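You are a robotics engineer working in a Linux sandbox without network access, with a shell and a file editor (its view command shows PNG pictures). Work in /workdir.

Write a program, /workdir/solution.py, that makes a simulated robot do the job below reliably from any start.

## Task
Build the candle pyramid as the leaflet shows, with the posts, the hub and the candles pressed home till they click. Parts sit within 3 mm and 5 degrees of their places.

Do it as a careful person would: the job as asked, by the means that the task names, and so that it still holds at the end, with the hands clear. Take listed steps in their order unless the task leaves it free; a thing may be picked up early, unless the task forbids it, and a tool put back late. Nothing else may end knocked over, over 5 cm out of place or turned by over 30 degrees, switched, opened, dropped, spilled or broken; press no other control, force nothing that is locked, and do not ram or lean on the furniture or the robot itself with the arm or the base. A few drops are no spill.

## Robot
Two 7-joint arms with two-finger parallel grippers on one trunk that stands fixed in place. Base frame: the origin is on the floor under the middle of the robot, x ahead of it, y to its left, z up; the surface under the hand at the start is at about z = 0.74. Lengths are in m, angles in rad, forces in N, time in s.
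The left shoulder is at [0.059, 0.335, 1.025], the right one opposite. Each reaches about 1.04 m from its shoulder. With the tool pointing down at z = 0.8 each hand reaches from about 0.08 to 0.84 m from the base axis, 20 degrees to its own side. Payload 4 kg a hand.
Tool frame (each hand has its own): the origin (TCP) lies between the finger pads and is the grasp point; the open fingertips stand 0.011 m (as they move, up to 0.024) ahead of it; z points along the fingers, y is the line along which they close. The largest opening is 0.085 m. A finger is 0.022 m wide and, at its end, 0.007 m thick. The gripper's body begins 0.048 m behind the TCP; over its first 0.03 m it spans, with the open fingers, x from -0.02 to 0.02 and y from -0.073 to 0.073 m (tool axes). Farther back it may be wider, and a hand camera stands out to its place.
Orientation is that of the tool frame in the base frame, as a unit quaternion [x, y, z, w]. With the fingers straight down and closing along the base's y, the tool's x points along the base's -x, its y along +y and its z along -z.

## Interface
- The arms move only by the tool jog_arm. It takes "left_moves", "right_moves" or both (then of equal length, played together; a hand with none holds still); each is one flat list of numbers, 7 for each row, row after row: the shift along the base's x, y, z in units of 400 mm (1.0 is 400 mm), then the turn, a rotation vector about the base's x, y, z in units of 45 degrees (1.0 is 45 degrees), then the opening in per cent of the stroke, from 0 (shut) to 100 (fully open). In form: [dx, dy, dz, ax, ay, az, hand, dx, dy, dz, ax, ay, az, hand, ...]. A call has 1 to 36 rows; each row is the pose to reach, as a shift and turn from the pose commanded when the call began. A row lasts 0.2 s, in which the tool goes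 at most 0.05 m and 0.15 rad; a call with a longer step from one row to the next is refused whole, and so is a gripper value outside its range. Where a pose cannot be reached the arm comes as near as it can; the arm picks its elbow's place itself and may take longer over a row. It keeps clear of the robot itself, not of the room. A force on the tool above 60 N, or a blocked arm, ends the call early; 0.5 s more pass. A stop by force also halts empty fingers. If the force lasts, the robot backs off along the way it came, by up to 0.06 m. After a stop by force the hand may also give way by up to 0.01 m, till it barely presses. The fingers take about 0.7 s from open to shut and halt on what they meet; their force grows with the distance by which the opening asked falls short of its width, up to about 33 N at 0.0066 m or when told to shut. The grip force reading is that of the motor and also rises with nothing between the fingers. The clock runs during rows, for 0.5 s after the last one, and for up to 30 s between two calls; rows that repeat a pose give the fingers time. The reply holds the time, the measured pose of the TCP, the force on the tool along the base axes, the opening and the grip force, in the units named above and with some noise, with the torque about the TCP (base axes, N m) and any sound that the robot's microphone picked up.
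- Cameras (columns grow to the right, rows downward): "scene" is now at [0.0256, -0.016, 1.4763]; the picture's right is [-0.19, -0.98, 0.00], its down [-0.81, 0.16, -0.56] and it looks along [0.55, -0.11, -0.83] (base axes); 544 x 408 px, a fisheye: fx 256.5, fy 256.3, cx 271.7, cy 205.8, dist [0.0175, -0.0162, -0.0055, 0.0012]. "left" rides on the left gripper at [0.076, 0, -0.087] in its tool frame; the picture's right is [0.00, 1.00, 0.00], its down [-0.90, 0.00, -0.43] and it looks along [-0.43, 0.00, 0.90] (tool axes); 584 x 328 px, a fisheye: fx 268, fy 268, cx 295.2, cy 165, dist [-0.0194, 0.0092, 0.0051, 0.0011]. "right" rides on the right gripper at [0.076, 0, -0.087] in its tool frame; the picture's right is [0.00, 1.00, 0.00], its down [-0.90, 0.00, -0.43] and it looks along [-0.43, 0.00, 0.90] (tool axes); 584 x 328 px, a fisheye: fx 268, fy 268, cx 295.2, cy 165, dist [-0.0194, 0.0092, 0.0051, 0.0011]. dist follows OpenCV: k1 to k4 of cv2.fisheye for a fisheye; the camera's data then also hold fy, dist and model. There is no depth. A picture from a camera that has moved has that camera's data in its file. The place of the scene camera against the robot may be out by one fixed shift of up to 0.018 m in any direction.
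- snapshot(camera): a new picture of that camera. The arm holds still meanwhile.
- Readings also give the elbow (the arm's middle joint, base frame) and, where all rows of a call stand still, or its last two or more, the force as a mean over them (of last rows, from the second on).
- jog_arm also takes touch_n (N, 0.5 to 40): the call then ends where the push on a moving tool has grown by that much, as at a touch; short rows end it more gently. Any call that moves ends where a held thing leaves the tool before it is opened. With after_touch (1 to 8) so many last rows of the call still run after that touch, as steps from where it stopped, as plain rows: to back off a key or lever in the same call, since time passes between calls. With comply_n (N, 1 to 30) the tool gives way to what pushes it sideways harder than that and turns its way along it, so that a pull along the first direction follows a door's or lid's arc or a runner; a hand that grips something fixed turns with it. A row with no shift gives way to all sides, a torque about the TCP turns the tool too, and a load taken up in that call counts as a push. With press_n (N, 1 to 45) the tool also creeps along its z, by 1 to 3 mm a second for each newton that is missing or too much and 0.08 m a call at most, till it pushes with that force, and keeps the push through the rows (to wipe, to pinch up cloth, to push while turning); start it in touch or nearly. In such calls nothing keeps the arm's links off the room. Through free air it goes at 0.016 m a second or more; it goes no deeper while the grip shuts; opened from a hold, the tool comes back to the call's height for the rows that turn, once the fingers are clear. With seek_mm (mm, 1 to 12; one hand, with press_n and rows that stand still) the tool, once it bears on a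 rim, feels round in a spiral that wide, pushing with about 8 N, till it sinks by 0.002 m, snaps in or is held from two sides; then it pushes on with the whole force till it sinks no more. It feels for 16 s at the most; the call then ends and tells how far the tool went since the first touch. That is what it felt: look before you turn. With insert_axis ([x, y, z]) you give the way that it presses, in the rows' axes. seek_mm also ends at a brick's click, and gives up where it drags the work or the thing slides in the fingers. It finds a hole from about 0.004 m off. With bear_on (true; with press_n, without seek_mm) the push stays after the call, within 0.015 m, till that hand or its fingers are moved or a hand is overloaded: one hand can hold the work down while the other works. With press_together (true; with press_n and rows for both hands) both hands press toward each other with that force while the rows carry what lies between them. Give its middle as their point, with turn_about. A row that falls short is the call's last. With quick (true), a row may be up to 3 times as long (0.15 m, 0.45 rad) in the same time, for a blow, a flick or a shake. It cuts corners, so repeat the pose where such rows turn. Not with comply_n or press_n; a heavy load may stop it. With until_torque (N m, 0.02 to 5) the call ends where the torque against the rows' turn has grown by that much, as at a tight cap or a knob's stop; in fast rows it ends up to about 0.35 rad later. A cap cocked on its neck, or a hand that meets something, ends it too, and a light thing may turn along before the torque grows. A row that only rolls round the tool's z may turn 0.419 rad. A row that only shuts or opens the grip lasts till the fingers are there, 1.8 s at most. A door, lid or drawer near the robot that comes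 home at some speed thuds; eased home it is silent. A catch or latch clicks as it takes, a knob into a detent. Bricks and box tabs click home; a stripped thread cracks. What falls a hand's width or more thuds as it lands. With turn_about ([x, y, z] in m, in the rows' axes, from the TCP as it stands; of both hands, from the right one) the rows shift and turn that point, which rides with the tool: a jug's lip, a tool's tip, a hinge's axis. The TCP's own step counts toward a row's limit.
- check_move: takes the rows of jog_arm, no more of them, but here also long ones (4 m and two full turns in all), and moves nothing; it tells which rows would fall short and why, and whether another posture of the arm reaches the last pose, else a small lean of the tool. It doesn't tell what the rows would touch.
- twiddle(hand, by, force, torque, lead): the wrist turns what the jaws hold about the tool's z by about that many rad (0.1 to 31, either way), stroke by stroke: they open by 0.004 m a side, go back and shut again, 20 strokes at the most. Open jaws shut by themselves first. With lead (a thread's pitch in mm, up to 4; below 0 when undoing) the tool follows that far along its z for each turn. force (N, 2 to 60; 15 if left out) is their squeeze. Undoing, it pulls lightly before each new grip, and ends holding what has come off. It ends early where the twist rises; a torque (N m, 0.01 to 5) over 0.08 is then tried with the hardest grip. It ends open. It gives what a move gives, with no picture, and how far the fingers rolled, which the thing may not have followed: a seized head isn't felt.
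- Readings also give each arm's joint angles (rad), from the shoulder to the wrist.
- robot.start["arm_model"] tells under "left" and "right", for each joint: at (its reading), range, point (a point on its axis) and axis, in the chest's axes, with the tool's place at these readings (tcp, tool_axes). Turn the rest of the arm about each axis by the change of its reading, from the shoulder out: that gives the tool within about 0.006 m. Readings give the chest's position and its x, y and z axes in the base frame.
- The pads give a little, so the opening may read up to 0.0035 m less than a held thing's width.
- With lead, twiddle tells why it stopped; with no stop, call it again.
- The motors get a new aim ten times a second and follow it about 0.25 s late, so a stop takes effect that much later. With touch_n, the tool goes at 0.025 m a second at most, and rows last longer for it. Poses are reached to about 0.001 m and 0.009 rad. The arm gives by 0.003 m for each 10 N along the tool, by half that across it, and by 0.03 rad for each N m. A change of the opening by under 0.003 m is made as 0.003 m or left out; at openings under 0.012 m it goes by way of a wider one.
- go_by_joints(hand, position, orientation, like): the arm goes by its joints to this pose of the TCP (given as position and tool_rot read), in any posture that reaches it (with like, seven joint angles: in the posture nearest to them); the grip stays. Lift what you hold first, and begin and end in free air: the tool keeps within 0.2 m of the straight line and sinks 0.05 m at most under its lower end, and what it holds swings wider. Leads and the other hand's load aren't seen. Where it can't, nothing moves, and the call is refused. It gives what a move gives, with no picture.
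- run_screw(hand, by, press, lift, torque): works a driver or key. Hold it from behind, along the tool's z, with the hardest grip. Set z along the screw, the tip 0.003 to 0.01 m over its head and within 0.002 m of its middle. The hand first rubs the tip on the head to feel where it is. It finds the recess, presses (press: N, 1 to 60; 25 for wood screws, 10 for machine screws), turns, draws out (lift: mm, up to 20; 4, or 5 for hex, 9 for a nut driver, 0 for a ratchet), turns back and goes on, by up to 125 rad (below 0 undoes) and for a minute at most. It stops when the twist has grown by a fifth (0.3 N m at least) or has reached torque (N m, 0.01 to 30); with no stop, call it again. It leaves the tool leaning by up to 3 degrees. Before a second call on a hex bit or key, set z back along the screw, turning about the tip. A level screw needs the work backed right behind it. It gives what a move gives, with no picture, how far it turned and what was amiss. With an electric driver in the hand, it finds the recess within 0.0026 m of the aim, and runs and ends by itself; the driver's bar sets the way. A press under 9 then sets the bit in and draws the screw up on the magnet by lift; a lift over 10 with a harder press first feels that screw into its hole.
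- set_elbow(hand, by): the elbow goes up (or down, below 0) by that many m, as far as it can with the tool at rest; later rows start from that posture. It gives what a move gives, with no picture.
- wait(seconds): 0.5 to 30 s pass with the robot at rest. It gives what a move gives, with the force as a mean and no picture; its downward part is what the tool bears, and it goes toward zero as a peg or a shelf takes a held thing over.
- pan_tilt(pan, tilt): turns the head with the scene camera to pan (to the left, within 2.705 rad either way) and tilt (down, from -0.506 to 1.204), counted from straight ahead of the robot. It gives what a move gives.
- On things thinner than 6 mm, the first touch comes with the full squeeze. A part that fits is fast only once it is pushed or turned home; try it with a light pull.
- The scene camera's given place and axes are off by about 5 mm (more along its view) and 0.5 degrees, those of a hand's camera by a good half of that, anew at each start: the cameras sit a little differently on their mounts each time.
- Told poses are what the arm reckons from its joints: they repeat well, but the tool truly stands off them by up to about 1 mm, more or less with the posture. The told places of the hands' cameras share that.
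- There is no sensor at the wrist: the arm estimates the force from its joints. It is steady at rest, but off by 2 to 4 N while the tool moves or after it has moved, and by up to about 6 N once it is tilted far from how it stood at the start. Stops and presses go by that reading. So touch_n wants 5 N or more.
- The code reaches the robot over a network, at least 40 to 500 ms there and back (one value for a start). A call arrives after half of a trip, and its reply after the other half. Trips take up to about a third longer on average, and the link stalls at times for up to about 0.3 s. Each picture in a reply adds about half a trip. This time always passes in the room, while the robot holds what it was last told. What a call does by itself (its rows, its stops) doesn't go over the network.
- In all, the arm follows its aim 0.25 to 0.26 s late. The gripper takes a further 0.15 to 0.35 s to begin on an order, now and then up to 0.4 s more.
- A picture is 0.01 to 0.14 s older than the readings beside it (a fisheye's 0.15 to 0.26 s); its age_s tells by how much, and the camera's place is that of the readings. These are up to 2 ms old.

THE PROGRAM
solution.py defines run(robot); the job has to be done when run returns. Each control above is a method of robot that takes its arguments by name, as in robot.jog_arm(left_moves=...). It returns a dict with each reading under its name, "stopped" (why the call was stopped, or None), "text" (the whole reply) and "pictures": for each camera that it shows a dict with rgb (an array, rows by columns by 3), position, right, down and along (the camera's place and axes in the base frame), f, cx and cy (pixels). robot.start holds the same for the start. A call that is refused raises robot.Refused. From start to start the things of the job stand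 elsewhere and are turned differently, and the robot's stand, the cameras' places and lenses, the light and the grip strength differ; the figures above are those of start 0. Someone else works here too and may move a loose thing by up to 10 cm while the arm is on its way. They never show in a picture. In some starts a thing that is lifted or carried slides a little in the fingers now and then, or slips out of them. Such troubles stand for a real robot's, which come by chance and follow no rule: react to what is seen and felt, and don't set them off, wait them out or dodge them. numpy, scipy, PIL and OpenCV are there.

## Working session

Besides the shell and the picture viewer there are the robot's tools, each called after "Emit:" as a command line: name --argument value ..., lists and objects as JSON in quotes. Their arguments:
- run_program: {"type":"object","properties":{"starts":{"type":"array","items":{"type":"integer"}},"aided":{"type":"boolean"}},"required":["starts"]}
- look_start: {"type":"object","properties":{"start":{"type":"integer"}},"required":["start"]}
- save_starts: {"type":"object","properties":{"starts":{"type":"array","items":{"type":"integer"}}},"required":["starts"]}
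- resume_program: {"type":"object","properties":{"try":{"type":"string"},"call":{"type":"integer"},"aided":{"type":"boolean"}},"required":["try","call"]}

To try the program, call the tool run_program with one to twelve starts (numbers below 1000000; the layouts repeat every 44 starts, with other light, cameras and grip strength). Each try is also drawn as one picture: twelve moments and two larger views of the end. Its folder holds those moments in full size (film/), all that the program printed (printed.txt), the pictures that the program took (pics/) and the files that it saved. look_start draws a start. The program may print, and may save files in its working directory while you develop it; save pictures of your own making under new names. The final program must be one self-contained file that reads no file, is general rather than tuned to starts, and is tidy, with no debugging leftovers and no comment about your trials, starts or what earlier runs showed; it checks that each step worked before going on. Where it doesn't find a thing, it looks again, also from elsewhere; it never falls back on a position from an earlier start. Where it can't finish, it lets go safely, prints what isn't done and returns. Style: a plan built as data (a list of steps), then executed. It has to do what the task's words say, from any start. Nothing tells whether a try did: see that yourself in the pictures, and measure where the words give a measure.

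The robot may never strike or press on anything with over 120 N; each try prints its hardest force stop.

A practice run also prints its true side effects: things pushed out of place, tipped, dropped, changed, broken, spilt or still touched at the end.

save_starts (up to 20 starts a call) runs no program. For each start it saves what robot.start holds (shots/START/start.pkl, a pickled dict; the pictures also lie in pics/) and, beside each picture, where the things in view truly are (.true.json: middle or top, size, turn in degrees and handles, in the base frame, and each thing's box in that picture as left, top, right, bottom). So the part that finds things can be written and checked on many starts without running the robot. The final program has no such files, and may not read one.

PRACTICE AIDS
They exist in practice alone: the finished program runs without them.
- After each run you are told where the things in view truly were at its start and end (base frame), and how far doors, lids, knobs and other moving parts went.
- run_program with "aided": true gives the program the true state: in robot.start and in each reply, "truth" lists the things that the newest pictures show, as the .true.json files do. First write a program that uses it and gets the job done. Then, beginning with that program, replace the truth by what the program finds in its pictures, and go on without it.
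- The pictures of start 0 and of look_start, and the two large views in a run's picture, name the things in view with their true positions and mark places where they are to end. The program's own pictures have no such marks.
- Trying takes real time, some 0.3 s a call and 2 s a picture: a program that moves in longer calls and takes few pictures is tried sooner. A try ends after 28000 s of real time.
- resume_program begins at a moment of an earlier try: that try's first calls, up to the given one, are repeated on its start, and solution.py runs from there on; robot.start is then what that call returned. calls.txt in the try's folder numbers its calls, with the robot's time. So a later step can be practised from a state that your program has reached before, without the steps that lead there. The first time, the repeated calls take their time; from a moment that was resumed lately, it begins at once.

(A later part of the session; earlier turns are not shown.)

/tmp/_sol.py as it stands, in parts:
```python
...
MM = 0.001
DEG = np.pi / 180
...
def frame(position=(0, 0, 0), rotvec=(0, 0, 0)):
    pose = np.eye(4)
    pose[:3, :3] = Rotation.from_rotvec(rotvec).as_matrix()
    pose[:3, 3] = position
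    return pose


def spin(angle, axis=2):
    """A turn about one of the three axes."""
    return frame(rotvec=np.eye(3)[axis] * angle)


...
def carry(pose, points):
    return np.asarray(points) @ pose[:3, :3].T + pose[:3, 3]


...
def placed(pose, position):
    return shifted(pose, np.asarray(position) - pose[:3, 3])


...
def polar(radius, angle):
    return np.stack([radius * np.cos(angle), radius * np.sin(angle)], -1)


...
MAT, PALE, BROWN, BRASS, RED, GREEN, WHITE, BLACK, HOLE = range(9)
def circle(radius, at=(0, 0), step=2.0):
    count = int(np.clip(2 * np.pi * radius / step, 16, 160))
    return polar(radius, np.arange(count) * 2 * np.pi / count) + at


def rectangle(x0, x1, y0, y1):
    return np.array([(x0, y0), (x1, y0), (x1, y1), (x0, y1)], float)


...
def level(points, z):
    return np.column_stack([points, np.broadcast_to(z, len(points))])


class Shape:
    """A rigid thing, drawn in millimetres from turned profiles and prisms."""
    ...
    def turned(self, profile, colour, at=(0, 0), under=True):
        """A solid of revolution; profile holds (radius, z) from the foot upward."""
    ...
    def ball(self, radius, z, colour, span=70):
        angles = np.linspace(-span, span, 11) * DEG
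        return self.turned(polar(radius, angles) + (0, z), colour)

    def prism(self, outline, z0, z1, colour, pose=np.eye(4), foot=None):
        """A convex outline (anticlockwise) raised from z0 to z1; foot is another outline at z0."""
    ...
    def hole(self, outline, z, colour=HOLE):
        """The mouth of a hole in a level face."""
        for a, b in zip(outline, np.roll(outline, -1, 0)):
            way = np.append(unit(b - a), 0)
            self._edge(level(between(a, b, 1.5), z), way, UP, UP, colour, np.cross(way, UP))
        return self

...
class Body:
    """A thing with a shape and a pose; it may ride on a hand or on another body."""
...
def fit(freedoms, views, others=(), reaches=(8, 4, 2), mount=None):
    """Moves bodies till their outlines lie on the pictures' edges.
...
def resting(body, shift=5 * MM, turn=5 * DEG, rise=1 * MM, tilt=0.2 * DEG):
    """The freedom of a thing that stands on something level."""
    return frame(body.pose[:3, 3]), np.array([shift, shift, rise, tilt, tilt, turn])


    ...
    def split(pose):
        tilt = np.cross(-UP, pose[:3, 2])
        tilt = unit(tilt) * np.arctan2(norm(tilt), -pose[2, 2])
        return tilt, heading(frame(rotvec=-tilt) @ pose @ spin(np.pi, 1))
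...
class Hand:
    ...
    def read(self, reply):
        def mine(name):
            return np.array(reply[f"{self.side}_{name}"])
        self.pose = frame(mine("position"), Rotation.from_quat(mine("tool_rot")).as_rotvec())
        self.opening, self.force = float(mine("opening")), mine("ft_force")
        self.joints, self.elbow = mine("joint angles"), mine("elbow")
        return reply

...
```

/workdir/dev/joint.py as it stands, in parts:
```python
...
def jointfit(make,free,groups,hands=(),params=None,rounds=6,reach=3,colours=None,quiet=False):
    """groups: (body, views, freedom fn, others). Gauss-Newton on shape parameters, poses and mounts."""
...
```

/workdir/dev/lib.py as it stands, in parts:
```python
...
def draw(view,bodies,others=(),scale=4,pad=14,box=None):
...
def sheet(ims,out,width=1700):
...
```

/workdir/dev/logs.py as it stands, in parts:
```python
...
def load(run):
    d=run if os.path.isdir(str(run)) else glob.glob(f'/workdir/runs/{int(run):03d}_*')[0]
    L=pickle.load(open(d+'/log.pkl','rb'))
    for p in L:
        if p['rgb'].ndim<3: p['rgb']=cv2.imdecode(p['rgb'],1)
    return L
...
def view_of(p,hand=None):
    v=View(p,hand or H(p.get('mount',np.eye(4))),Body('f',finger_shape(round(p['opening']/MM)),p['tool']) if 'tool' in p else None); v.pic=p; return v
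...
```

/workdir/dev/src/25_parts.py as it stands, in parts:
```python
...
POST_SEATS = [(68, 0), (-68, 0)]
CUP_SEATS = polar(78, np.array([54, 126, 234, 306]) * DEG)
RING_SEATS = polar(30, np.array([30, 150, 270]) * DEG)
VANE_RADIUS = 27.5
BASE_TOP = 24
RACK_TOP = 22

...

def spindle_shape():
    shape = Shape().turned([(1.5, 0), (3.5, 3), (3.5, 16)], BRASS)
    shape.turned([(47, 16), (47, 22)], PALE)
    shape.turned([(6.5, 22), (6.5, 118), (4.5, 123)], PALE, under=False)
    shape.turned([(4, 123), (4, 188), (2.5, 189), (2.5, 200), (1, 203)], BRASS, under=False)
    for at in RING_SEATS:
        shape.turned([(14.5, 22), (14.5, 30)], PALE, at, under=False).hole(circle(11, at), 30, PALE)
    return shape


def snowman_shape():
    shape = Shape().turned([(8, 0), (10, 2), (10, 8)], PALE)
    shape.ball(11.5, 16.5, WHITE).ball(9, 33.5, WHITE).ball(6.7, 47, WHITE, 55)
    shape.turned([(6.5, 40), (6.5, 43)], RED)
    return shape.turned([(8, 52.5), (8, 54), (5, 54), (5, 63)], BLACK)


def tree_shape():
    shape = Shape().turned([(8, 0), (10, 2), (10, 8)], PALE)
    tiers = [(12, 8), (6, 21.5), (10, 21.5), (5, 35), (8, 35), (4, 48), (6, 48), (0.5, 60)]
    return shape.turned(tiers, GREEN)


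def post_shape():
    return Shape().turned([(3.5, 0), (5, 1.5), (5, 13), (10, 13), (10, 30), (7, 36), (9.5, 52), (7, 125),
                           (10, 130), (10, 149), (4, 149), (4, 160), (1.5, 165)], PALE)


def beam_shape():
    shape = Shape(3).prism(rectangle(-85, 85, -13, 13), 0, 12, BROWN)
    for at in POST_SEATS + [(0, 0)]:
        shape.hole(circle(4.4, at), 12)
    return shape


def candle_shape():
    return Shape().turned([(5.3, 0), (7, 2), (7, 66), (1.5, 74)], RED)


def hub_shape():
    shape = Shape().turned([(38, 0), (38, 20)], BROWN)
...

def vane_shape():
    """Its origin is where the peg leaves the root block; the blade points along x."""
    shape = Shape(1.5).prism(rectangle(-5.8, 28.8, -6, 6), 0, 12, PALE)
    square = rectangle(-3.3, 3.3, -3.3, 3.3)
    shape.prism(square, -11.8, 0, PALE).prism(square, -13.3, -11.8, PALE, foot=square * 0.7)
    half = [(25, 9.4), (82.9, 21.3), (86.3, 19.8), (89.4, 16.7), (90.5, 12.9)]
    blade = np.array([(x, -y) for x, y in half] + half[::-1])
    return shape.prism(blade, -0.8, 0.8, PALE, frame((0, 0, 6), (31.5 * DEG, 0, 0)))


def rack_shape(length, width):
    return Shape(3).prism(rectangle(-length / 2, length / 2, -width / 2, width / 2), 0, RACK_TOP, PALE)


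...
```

View /workdir/v/a.png

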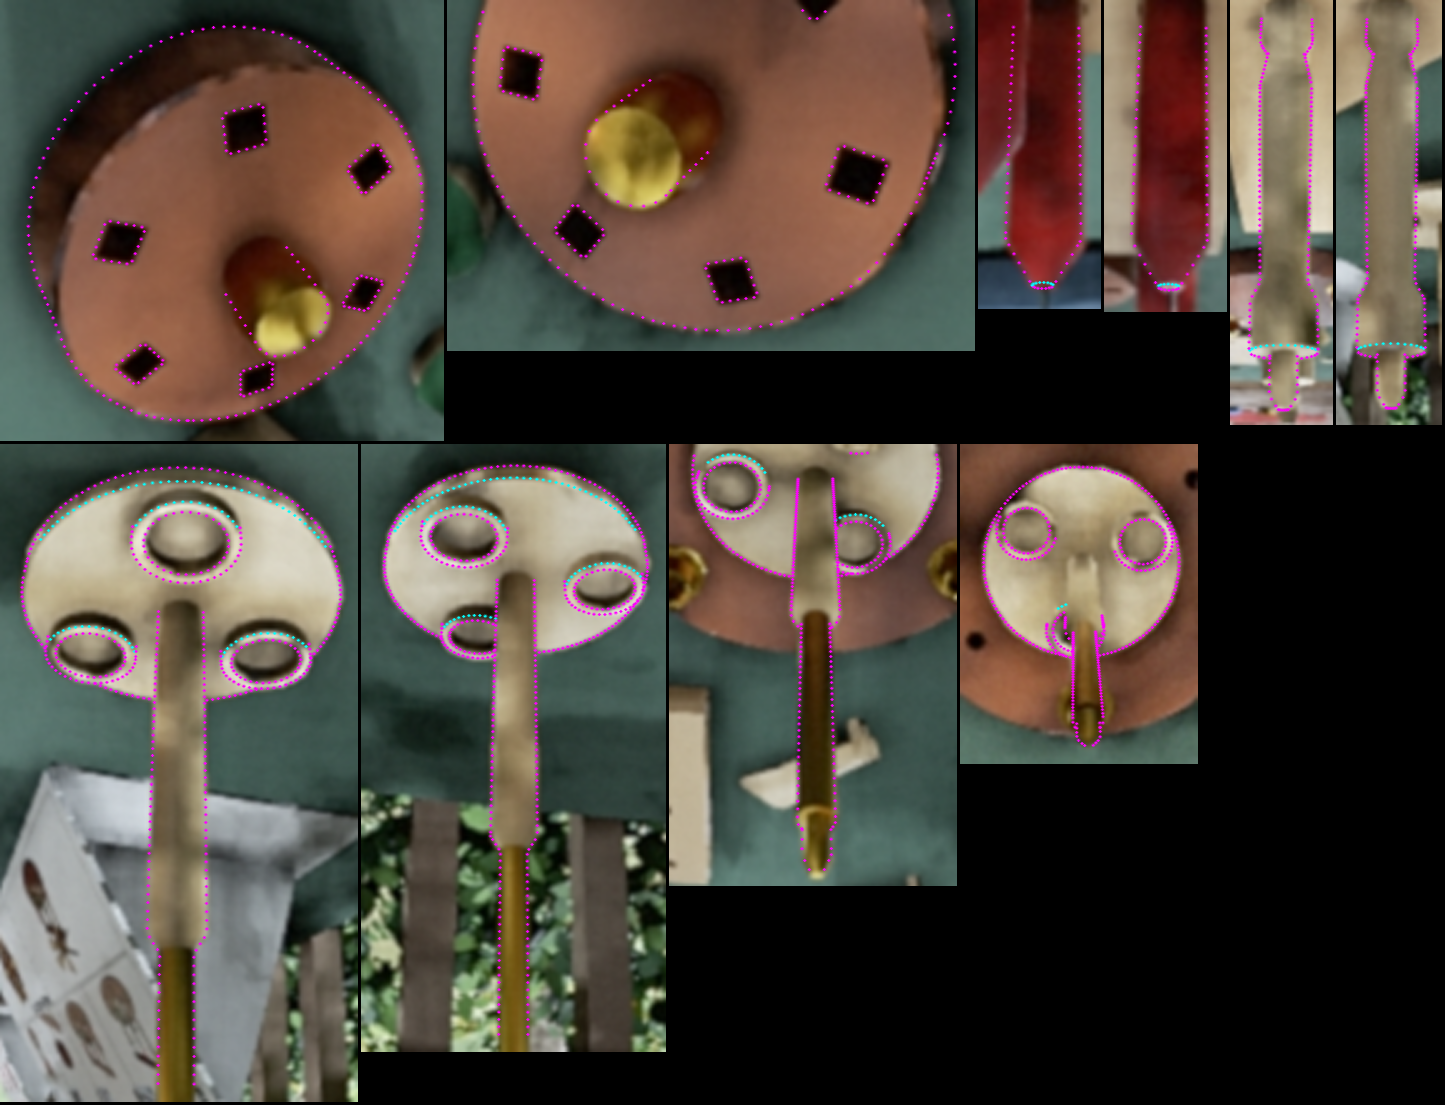

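```bash
cd /workdir/dev; python3 - <<'E'
p='src/25_parts.py'; s=open(p).read()
a=s.index('def spindle_shape'); b=s.index('def vane_shape')
s=s[:a]+'''def spindle_shape():
    shape = Shape().turned([(1.5, 0), (3.5, 3), (3.5, 20)], BRASS)
    shape.turned([(46.7, 20), (46.7, STAGE_TOP)], PALE)
    shape.turned([(6.5, STAGE_TOP), (6.5, 120), (3.8, 124.5)], PALE, under=False)
    shape.turned([(3.8, 124.5), (3.8, 190.5), (2.8, 191), (2.8, 198.5), (1, 203)], BRASS, under=False)
    for at in RING_SEATS:
        shape.turned([(13.8, STAGE_TOP), (13.8, 32)], PALE, at, under=False).hole(circle(10.7, at), 32, PALE)
    return shape


def snowman_shape():
    shape = Shape().turned([(8.5, 0), (10, 2), (10, 8)], PALE)
    shape.ball(11.5, 17.7, WHITE).ball(9, 34.2, WHITE).ball(7, 47.4, WHITE, 55)
    shape.turned([(6.6, 41), (6.6, 44)], RED)
    return shape.turned([(8.3, 52.7), (8.3, 54.2), (4.9, 54.2), (4.9, 63)], BLACK)


def tree_shape():
    shape = Shape().turned([(8.5, 0), (10, 2), (10, 8)], PALE)
    tiers = [(12, 8.2), (5.7, 21.2), (10.4, 21.2), (5, 34), (8.2, 34), (4.3, 47), (6.2, 47), (0.5, 60.4)]
    return shape.turned(tiers, GREEN)


def post_shape():
    return Shape().turned([(3.5, 0), (5, 1.5), (5, 13), (10, 13), (10, 29), (6.8, 36), (9.4, 52), (7.2, 126.5),
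                           (10, 132.5), (10, 148.2), (4, 148.2), (4, 161), (1.5, 165)], PALE)


def beam_shape():
    shape = Shape(3).prism(rectangle(-85, 85, -13, 13), 0, 12, BROWN)
    for at in POST_SEATS + [(0, 0)]:
        shape.hole(circle(4.6, at), 12)
    return shape


def candle_shape():
    return Shape().turned([(5.3, 0), (6.9, 2), (6.9, 65.3), (1.8, 74)], RED)


def hub_shape():
    shape = Shape().turned([(37.6, 0), (37.6, HUB_TOP)], BROWN)
    shape.turned([(7.6, HUB_TOP), (7.6, 33), (1, 36)], BRASS, under=False)
    mouth = level(rectangle(VANE_RADIUS - 3.6, VANE_RADIUS + 3.6, -3.6, 3.6), 0)
    for k in range(6):
        shape.hole(carry(spin(k * 60 * DEG), mouth)[:, :2], HUB_TOP)
    return shape


'''+s[b:]
s=s.replace("RING_SEATS = polar(30,","RING_SEATS = polar(31,").replace("VANE_RADIUS = 27.5","VANE_RADIUS = 28").replace("RACK_TOP = 22","STAGE_TOP = 26\nHUB_TOP = 18.2")
s=s.replace("def rack_shape(length, width):","def rack_shape(length, width, height=20):").replace("0, RACK_TOP, PALE)","0, height, PALE)")
open(p,'w').write(s)
E
cat > t21.py <<'E'
from joint import *
L=load(10); L9=load(9); L6=load(6); L7=load(7)
hl,hr=map(H,pickle.load(open('m0.pkl','rb')))
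HH=lambda p:hl if p['hand']=='left' else hr
Vs=lambda idx,L=L:[view_of(L[i],HH(L[i])) for i in idx]
flat=lambda b:resting(b,rise=.01*MM,tilt=.01*DEG)
ims=[]
def do(make,gs,sc=3,free=None,**k):
    G=[]
    for b,V,fr,oth,n in gs:
        b.shape=make(); fit({b:fr(b)},V,oth,reaches=(8,4,2)); G.append((b,V,fr,oth))
    print(b.name); par=jointfit(make,free,G,rounds=8,**k)
    for b,V,fr,oth,n in gs: ims.extend(draw(V[i],[b],oth,scale=sc,pad=8) for i in n)
R=lambda x,y,yaw:Body('rack',None,frame((x,y,.74),(0,0,yaw*DEG)))
def r1(l=125,w=35,h=18): return rack_shape(2*l,2*w,h)
def r2(l=87,w=22,h=18): return rack_shape(2*l,2*w,h)
def r3(l=85,w=25,h=20): return rack_shape(2*l,2*w,h)
do(r1,[(R(.61,.175,90),Vs([35,36,37,43,44,45,46,48,49]),flat,[],[])])
do(r2,[(R(.493,.284,86.5),Vs([35,36,39,40,41,42,44]),flat,[],[2])],sc=2)
rk=R(.381,-.34,90); do(r3,[(rk,Vs(range(23,27))+Vs(range(17,21),L6),flat,[],[])])
def vane(back=5.8,front=28.8,wide=6.,high=12.,peg=3.3,deep=13.3,start=25.,end=90.,w0=9.4,w1=21.,thick=1.,pitch=31.5,mid=6.,cut=7.6,tip=2.2,ch=2.):
    s=Shape(1.5).prism(rectangle(-back,front,-wide,wide),0,high,PALE); q=rectangle(-peg,peg,-peg,peg)
    s.prism(q,ch-deep,0,PALE).prism(q,-deep,ch-deep,PALE,foot=q*tip/peg)
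    half=[(start,w0),(end-cut,w1),(end-.55*cut,w1-.2*cut),(end-.15*cut,w1-.6*cut),(end,w1-1.1*cut)]
    return s.prism(np.array([(x,-y) for x,y in half]+half[::-1]),-thick,thick,PALE,frame((0,0,mid),(pitch*DEG,0,0)))
def ly(x,y,yaw):
    P=spin(yaw*DEG)@spin(10.7*DEG,1)@spin(-31.6*DEG,0); return Body('vane',None,placed(P,np.array([x,y,.747])-P[:3,:3]@np.array([42,0,2])*MM))
fr=lambda v:(frame(carry(v.pose,(0.03,0,0))),np.array([4*MM]*3+[6*DEG]*3))
gs=[(ly(.618,-.307,-131),Vs(range(18,23))+Vs(range(10,17),L6),fr,[],[0,1,3,4]),(Body('vane',None,frame((.381,-.40,.76))),Vs(range(23,27))+Vs(range(17,21),L6)+Vs([15],L7),fr,[rk],[1,2,3]),(ly(.391,-.516,-86),Vs([23,26])+Vs([15,17],L7),fr,[],[2])]
do(vane,gs,free='back front wide high peg deep start end w0 w1 pitch mid cut tip'.split())
for g in gs: b=g[0]; P=carry(b.pose,b.shape.corners); print(np.sort(P[:,2])[:6]*1000, carry(b.pose,(b.shape.corners.min(0)+b.shape.corners.max(0))/2)*1000,np.ptp(b.shape.corners,axis=0)*1000)
sheet(ims,'../v/a.png')
E
python3 t21.py
```

```text
rack
l=124.98(0.09), w=34.89(0.04), h=18.20(0.06) | w 0.62 rms 0.44
  pose [609.85 176.32 740.01][90.05  0.01 -0.  ]
rack
l=84.96(0.10), w=22.54(0.04), h=17.86(0.09) | w 0.55 rms 0.4
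  pose [494.04 285.18 740.  ][86.36  0.    0.  ]
rack
l=85.50(0.13), w=24.97(0.05), h=21.06(0.07) | w 0.45 rms 0.39
  pose [ 380.95 -339.35  740.01][90.13  0.    0.  ]
vane
back=5.74(0.07), front=27.92(0.08), wide=5.86(0.03), high=11.70(0.06), peg=3.60(0.04), deep=14.18(0.12), start=24.69(0.13), end=88.41(0.09), w0=9.26(0.05), w1=20.49(0.04), pitch=30.51(0.20), mid=5.76(0.07), cut=7.05(0.13), tip=0.59(0.38) | w 0.58 rms 0.49
  pose [ 643.42 -275.82  752.08][-130.83   10.56  -29.97]
  pose [ 382.31 -399.92  762.12][ 0.2   1.1  -1.22]
  pose [ 387.77 -475.74  752.46][-86.    10.69 -29.57]
[739.28 739.28 739.6  739.68 739.82 739.84] [ 617.24 -307.21  745.71] [94.14 36.32 31.21]
[747.92 747.94 747.94 747.96 749.79 749.79] [ 423.66 -399.75  762.75] [94.14 36.32 31.21]
[739.63 739.63 739.8  739.94 739.94 740.16] [ 391.32 -516.44  746.01] [94.14 36.32 31.21]
```

View /workdir/v/a.png

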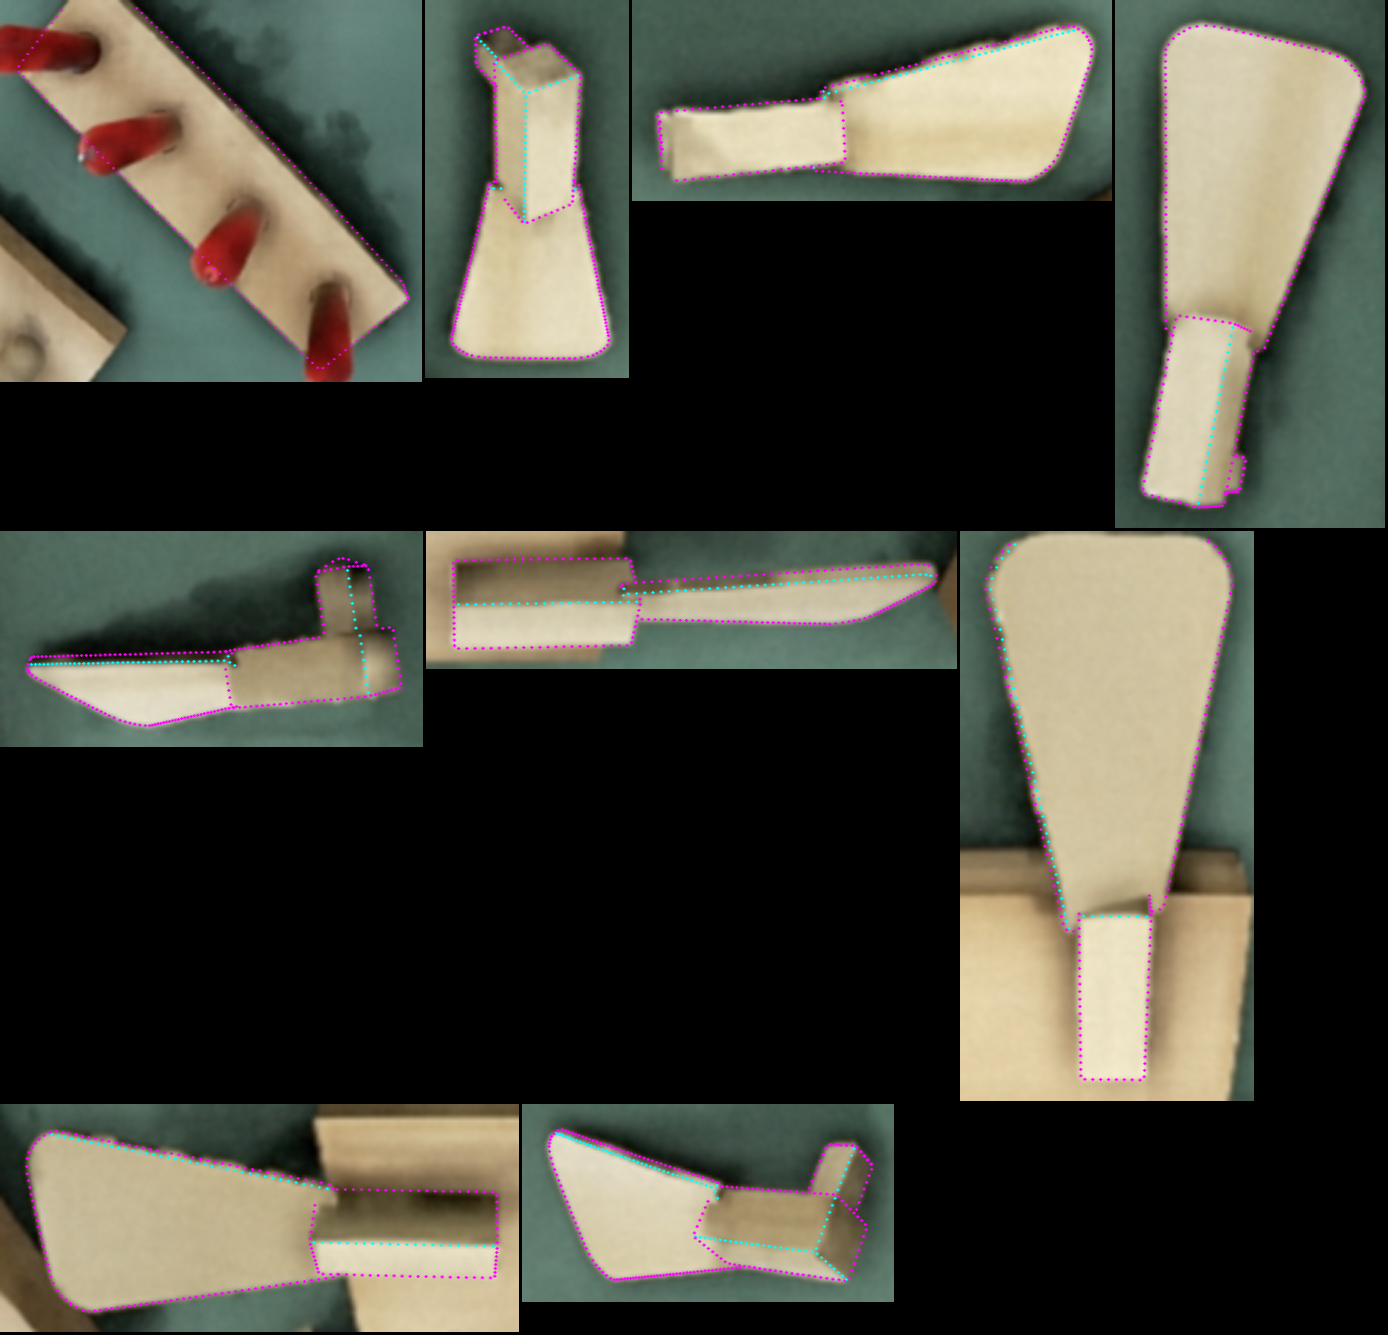

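```bash
cd /workdir; ls; ls dev dev/src; wc -l dev/src/*.py; cat dev/src/10_frames.py dev/src/15_dev.py dev/src/20_shapes.py
```

```text
dev
mont.py
pics
runs
shots
solution.py
start0
v
dev:
build.py
calR.npy
cam0.py
colours.tmpl
data0.py
e1.py
e2.py
e3.py
gmm.py
joint.py
label.py
lib.py
logs.py
m0.pkl
mock.py
p1.py
p2.py
rect.py
show.py
src
t1.py
t10.py
t11.py
t12.py
t13.py
t14.py
t15.py
t16.py
t17.py
t18.py
t19.py
t2.py
t20.py
t21.py
t3.py
t4.py
t5.py
t6.py
t7.py
t8.py
t9.py
why.py
x0.py

dev/src:
10_frames.py
15_dev.py
20_shapes.py
25_parts.py
27_gripper.py
29_colours.py
30_view.py
40_fit.py
50_hand.py
60_room.py
   92 dev/src/10_frames.py
   26 dev/src/15_dev.py
  148 dev/src/20_shapes.py
   92 dev/src/25_parts.py
   31 dev/src/27_gripper.py
   57 dev/src/29_colours.py
   41 dev/src/30_view.py
  156 dev/src/40_fit.py
  103 dev/src/50_hand.py
   75 dev/src/60_room.py
  821 total
"""Builds the candle pyramid of the leaflet with two arms and their hand cameras.

Every part is found by its colours, measured by fitting its outline to the
pictures, measured again in the fingers, set or pressed into its place and
then checked.  Lengths are in metres, except where shapes are drawn (mm).
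"""
from collections import namedtuple
from functools import lru_cache

import cv2
import numpy as np
from scipy.spatial import cKDTree
from scipy.spatial.transform import Rotation

MM = 0.001
DEG = np.pi / 180
UP = np.array([0.0, 0.0, 1.0])
TABLE_Z = 0.74


class Trouble(Exception):
    """A step did not go as it should."""


# ---------------------------------------------------------------- frames

def frame(position=(0, 0, 0), rotvec=(0, 0, 0)):
    pose = np.eye(4)
    pose[:3, :3] = Rotation.from_rotvec(rotvec).as_matrix()
    pose[:3, 3] = position
    return pose


def spin(angle, axis=2):
    """A turn about one of the three axes."""
    return frame(rotvec=np.eye(3)[axis] * angle)


def inverse(pose):
    return np.linalg.inv(pose)


def carry(pose, points):
    return np.asarray(points) @ pose[:3, :3].T + pose[:3, 3]


def shifted(pose, by):
    return frame(by) @ pose


def placed(pose, position):
    return shifted(pose, np.asarray(position) - pose[:3, 3])


def turn_between(start, end):
    return Rotation.from_matrix(end[:3, :3] @ start[:3, :3].T).as_rotvec()


def gap(one, other):
    """The distance and the angle between two poses."""
    return norm(one[:3, 3] - other[:3, 3]), norm(turn_between(one, other))


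def heading(pose):
    return np.arctan2(pose[1, 0], pose[0, 0])


def lean(pose):
    return np.arccos(np.clip(pose[2, 2], -1, 1))


def wrap(angle, period=2 * np.pi):
    return (angle + period / 2) % period - period / 2


def norm(vectors):
    return np.linalg.norm(vectors, axis=-1)


def unit(vectors):
    return vectors / (norm(vectors)[..., None] + 1e-12)


def polar(radius, angle):
    return np.stack([radius * np.cos(angle), radius * np.sin(angle)], -1)


def tool_down(yaw, pitch=0.0):
    """Fingers down.  The camera looks toward yaw; pitch swings the fingertips that way."""
    return spin(yaw) @ spin(np.pi - pitch, 1)


import pickle, time  #DEV
np.set_printoptions(suppress=True, linewidth=200, precision=1)  #DEV
DEV = dict(views=[], truth=None, time=0, scene=None)  #DEV
def note(*a):  #DEV
    print(f"[{DEV['time']:.0f}]", *[f"{x:.2f}" if isinstance(x, (float, np.floating)) else x for x in a])  #DEV
def show(pose):  #DEV
    return f"{pose[:3, 3] * 1000}{Rotation.from_matrix(pose[:3, :3]).as_euler('ZYX', degrees=True)}"  #DEV
def diff(a, b):  #DEV
    return f"{(b[:3, 3] - a[:3, 3]) * 1000}{turn_between(a, b) / DEG}"  #DEV
def dev_move(hand, poses, options, reply):  #DEV
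    DEV["time"] = reply["time"]  #DEV
    extra = [l for l in reply["text"].split("\n") if not l.startswith(("left_", "right_", "chest", "head", "time", "truth"))]  #DEV
    note("   mv", hand.side[0], len(poses), hand.pose[:3, 3] * 1000, "err", diff(poses[-1], hand.pose), "w", hand.opening * 1000, "F", hand.force, options or "", reply["stopped"] or "", *[e[:300] for e in extra if "joints allow" not in e])  #DEV
def dev_view(view, picture):  #DEV
    view.index = len(DEV["views"])  #DEV
    DEV["views"].append(dict(picture, hand=view.hand.side, tool=view.fingers.pose, opening=view.hand.opening, truth=DEV["truth"], tag="", rgb=cv2.imencode(".png", picture["rgb"])[1]))  #DEV
    dev_state()  #DEV
def dev_state(tag=None):  #DEV
    v = DEV["views"][-1]  #DEV
    v["tag"] = tag or v["tag"]  #DEV
    scene = DEV["scene"]  #DEV
    if scene:  #DEV
        v["bodies"] = [(b.name, b.pose) for b in scene.bodies]  #DEV
        v["mount"] = [h.mount_error for h in scene.hands if h.side == v["hand"]][0]  #DEV
def dev_save():  #DEV
    pickle.dump(DEV["views"], open("log.pkl", "wb"))  #DEV
# ---------------------------------------------------------------- shapes

MAT, PALE, BROWN, BRASS, RED, GREEN, WHITE, BLACK, HOLE = range(9)


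def circle(radius, at=(0, 0), step=2.0):
    count = int(np.clip(2 * np.pi * radius / step, 16, 160))
    return polar(radius, np.arange(count) * 2 * np.pi / count) + at


def rectangle(x0, x1, y0, y1):
    return np.array([(x0, y0), (x1, y0), (x1, y1), (x0, y1)], float)


def between(a, b, step):
    """Points spread evenly over a line, without its ends."""
    count = max(1, int(round(norm(b - a) / step)))
    return a + (b - a) * ((np.arange(count) + 0.5) / count)[:, None]


def level(points, z):
    return np.column_stack([points, np.broadcast_to(z, len(points))])


class Shape:
    """A rigid thing, drawn in millimetres from turned profiles and prisms."""

    def __init__(self, step=2.0):
        self.step = step
        self.edges = np.zeros((0, 17))   # point, tangent, two face normals, way out, colour, is a hole
        self.flanks = np.zeros((0, 7))   # axis x, y; radius, z; normal r, z; colour
        self.cones = np.zeros((0, 6))    # axis x, y; z0, z1; r0, r1
        self.blocks = []                 # planes of convex blocks
        self.corners = np.zeros((0, 3))  # their corners
        self.skin = np.zeros((0, 3))     # points for clearance checks

    def _edge(self, points, tangent, one, other, colour, out=None):
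        way = unit(one + other) if out is None else out
        columns = (points * MM, tangent, one, other, way, [colour, out is not None])
        rows = np.hstack([np.broadcast_to(c, (len(points), np.shape(c)[-1])) for c in columns])
        self.edges = np.vstack([self.edges, rows])

    def _cover(self, points):
        skin = np.vstack([self.skin, points * MM])
        self.skin = skin[np.unique(np.rint(skin / (4 * MM)), axis=0, return_index=True)[1]]

    def turned(self, profile, colour, at=(0, 0), under=True):
        """A solid of revolution; profile holds (radius, z) from the foot upward."""
        outline = np.array([(0, profile[0][1])] + list(profile) + [(0, profile[-1][1])], float)
        ways = unit(np.diff(outline, axis=0))
        normals = ways[:, ::-1] * (1, -1)
        for i, (radius, z) in enumerate(outline[1:-1]):
            bend = ways[i, 0] * ways[i + 1, 1] - ways[i, 1] * ways[i + 1, 0]
            if bend > 0.05 and radius > 1 and (under or i):
                ring = circle(radius, step=self.step)
                out = level(unit(ring), 0)
                one, other = (out * n[0] + UP * n[1] for n in normals[i:i + 2])
                self._edge(level(ring + at, z), np.cross(UP, out), one, other, colour)
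        for a, b, normal in zip(outline[:-1], outline[1:], normals):
            if b[1] > a[1]:
                self.cones = np.vstack([self.cones, np.array([*at, a[1], b[1], a[0], b[0]]) * MM])
                rows = [[*np.multiply([*at, *p], MM), *normal, colour] for p in between(a, b, self.step)]
                self.flanks = np.vstack([self.flanks, rows])
            for radius, z in np.vstack([a, between(a, b, 6)]):
                self._cover(level(circle(radius, at, 6), z))
        return self

    def ball(self, radius, z, colour, span=70):
        angles = np.linspace(-span, span, 11) * DEG
        return self.turned(polar(radius, angles) + (0, z), colour)

    def prism(self, outline, z0, z1, colour, pose=np.eye(4), foot=None):
        """A convex outline (anticlockwise) raised from z0 to z1; foot is another outline at z0."""
        low = carry(pose, level(outline if foot is None else foot, z0))
        high = carry(pose, level(outline, z1))
        axis = pose[:3, 2]
        sides = unit(np.cross(np.roll(low, -1, 0) - low, high - low))
        for i, side in enumerate(sides):
            j = (i + 1) % len(low)
            for a, b, other in ((low[i], low[j], -axis), (high[i], high[j], axis), (low[j], high[j], sides[j])):
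                self._edge(between(a, b, self.step), unit(b - a), side, other, colour)
            spacing = 2.5 * self.step
            pairs = zip(between(low[i], low[j], spacing), between(high[i], high[j], spacing))
            self._cover(np.vstack([np.vstack([a, between(a, b, spacing), b, between(b, high.mean(0), spacing)])
                                   for a, b in pairs] + [low[i], high[i]]))
        normals = np.vstack([sides, -axis, axis])
        through = np.vstack([low, low[0], high[0]]) * MM
        self.blocks.append(level(normals, (normals * through).sum(1)))
        self.corners = np.vstack([self.corners, low * MM, high * MM])
        return self

    def hole(self, outline, z, colour=HOLE):
        """The mouth of a hole in a level face."""
        for a, b in zip(outline, np.roll(outline, -1, 0)):
            way = np.append(unit(b - a), 0)
            self._edge(level(between(a, b, 1.5), z), way, UP, UP, colour, np.cross(way, UP))
        return self

    def outline(self, eye):
        """The edges that face the eye: point, tangent, way out, colour, and whether it is a boundary."""
        e = self.edges
        sight = unit(eye - e[:, :3])
        one, other = (sight * e[:, 6:9]).sum(1), (sight * e[:, 9:12]).sum(1)
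        front, back = np.maximum(one, other), np.minimum(one, other)
        is_hole = e[:, 16] > 0
        sharp = (e[:, 6:9] * e[:, 9:12]).sum(1) < 0.5
        keep = np.where(is_hole, front > 0.25, (front > 0) & ((back <= 0) | (sharp & (back > 0.2))))
        lift = np.where(is_hole[:, None], e[:, 6:9], e[:, 12:15])
        parts = [np.column_stack([e[:, :6], e[:, 12:16], is_hole | (back <= 0), lift])[keep]]
        f = self.flanks
        flat = eye[:2] - f[:, :2]
        cosine = (f[:, 2] - f[:, 5] / f[:, 4] * (eye[2] - f[:, 3])) / (norm(flat) + 1e-9)
        keep = np.abs(cosine) < 0.95
        f, flat, cosine = f[keep], flat[keep], cosine[keep]
        for side in (1, -1):
            out = level(polar(1.0, np.arctan2(flat[:, 1], flat[:, 0]) + side * np.arccos(cosine)), 0)
            point = level(f[:, :2], f[:, 3]) + out * f[:, 2:3]
            normal = out * f[:, 4:5] + UP * f[:, 5:6]
            tangent = UP * f[:, 4:5] - out * f[:, 5:6]
            parts.append(np.column_stack([point, tangent, normal, f[:, 6], np.ones(len(f)), normal]))
        return np.vstack(parts)

    def hides(self, points, eye):
        """Which of the points this shape hides from the eye (both in its own frame)."""
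        hidden = np.zeros(len(points), bool)
        ray = eye - points
        for planes in self.blocks:
            height = points @ planes[:, :3].T - planes[:, 3]
            rate = ray @ planes[:, :3].T
            t = -height / np.where(np.abs(rate) < 1e-9, 1e-9, rate)
            enter = np.where(rate < 0, t, 0).max(1).clip(0)
            hidden |= enter < np.where(rate >= 0, t, 1).min(1).clip(None, 1)
        if len(self.cones):
            x, y, z0, z1, r0, r1 = self.cones.T
            rise = np.where(np.abs(ray[:, 2:]) < 1e-9, 1e-9, ray[:, 2:])
            ta, tb = (z0 - points[:, 2:]) / rise, (z1 - points[:, 2:]) / rise
            first, last = np.minimum(ta, tb).clip(0), np.maximum(ta, tb).clip(None, 1)
            slope = (r1 - r0) / (z1 - z0)
            px, py, pr = points[:, :1] - x, points[:, 1:2] - y, r0 + slope * (points[:, 2:] - z0)
            a = ray[:, :1] ** 2 + ray[:, 1:2] ** 2 - (slope * rise) ** 2
            b = px * ray[:, :1] + py * ray[:, 1:2] - pr * slope * rise
            c = px ** 2 + py ** 2 - pr ** 2
            nearest = np.clip(-b / np.maximum(a, 1e-12), first, last)
            inside = np.min([(a * t + 2 * b) * t + c for t in (first, last, nearest)], 0) < 0
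            hidden |= (inside & (first < last)).any(1)
        return hidden
```

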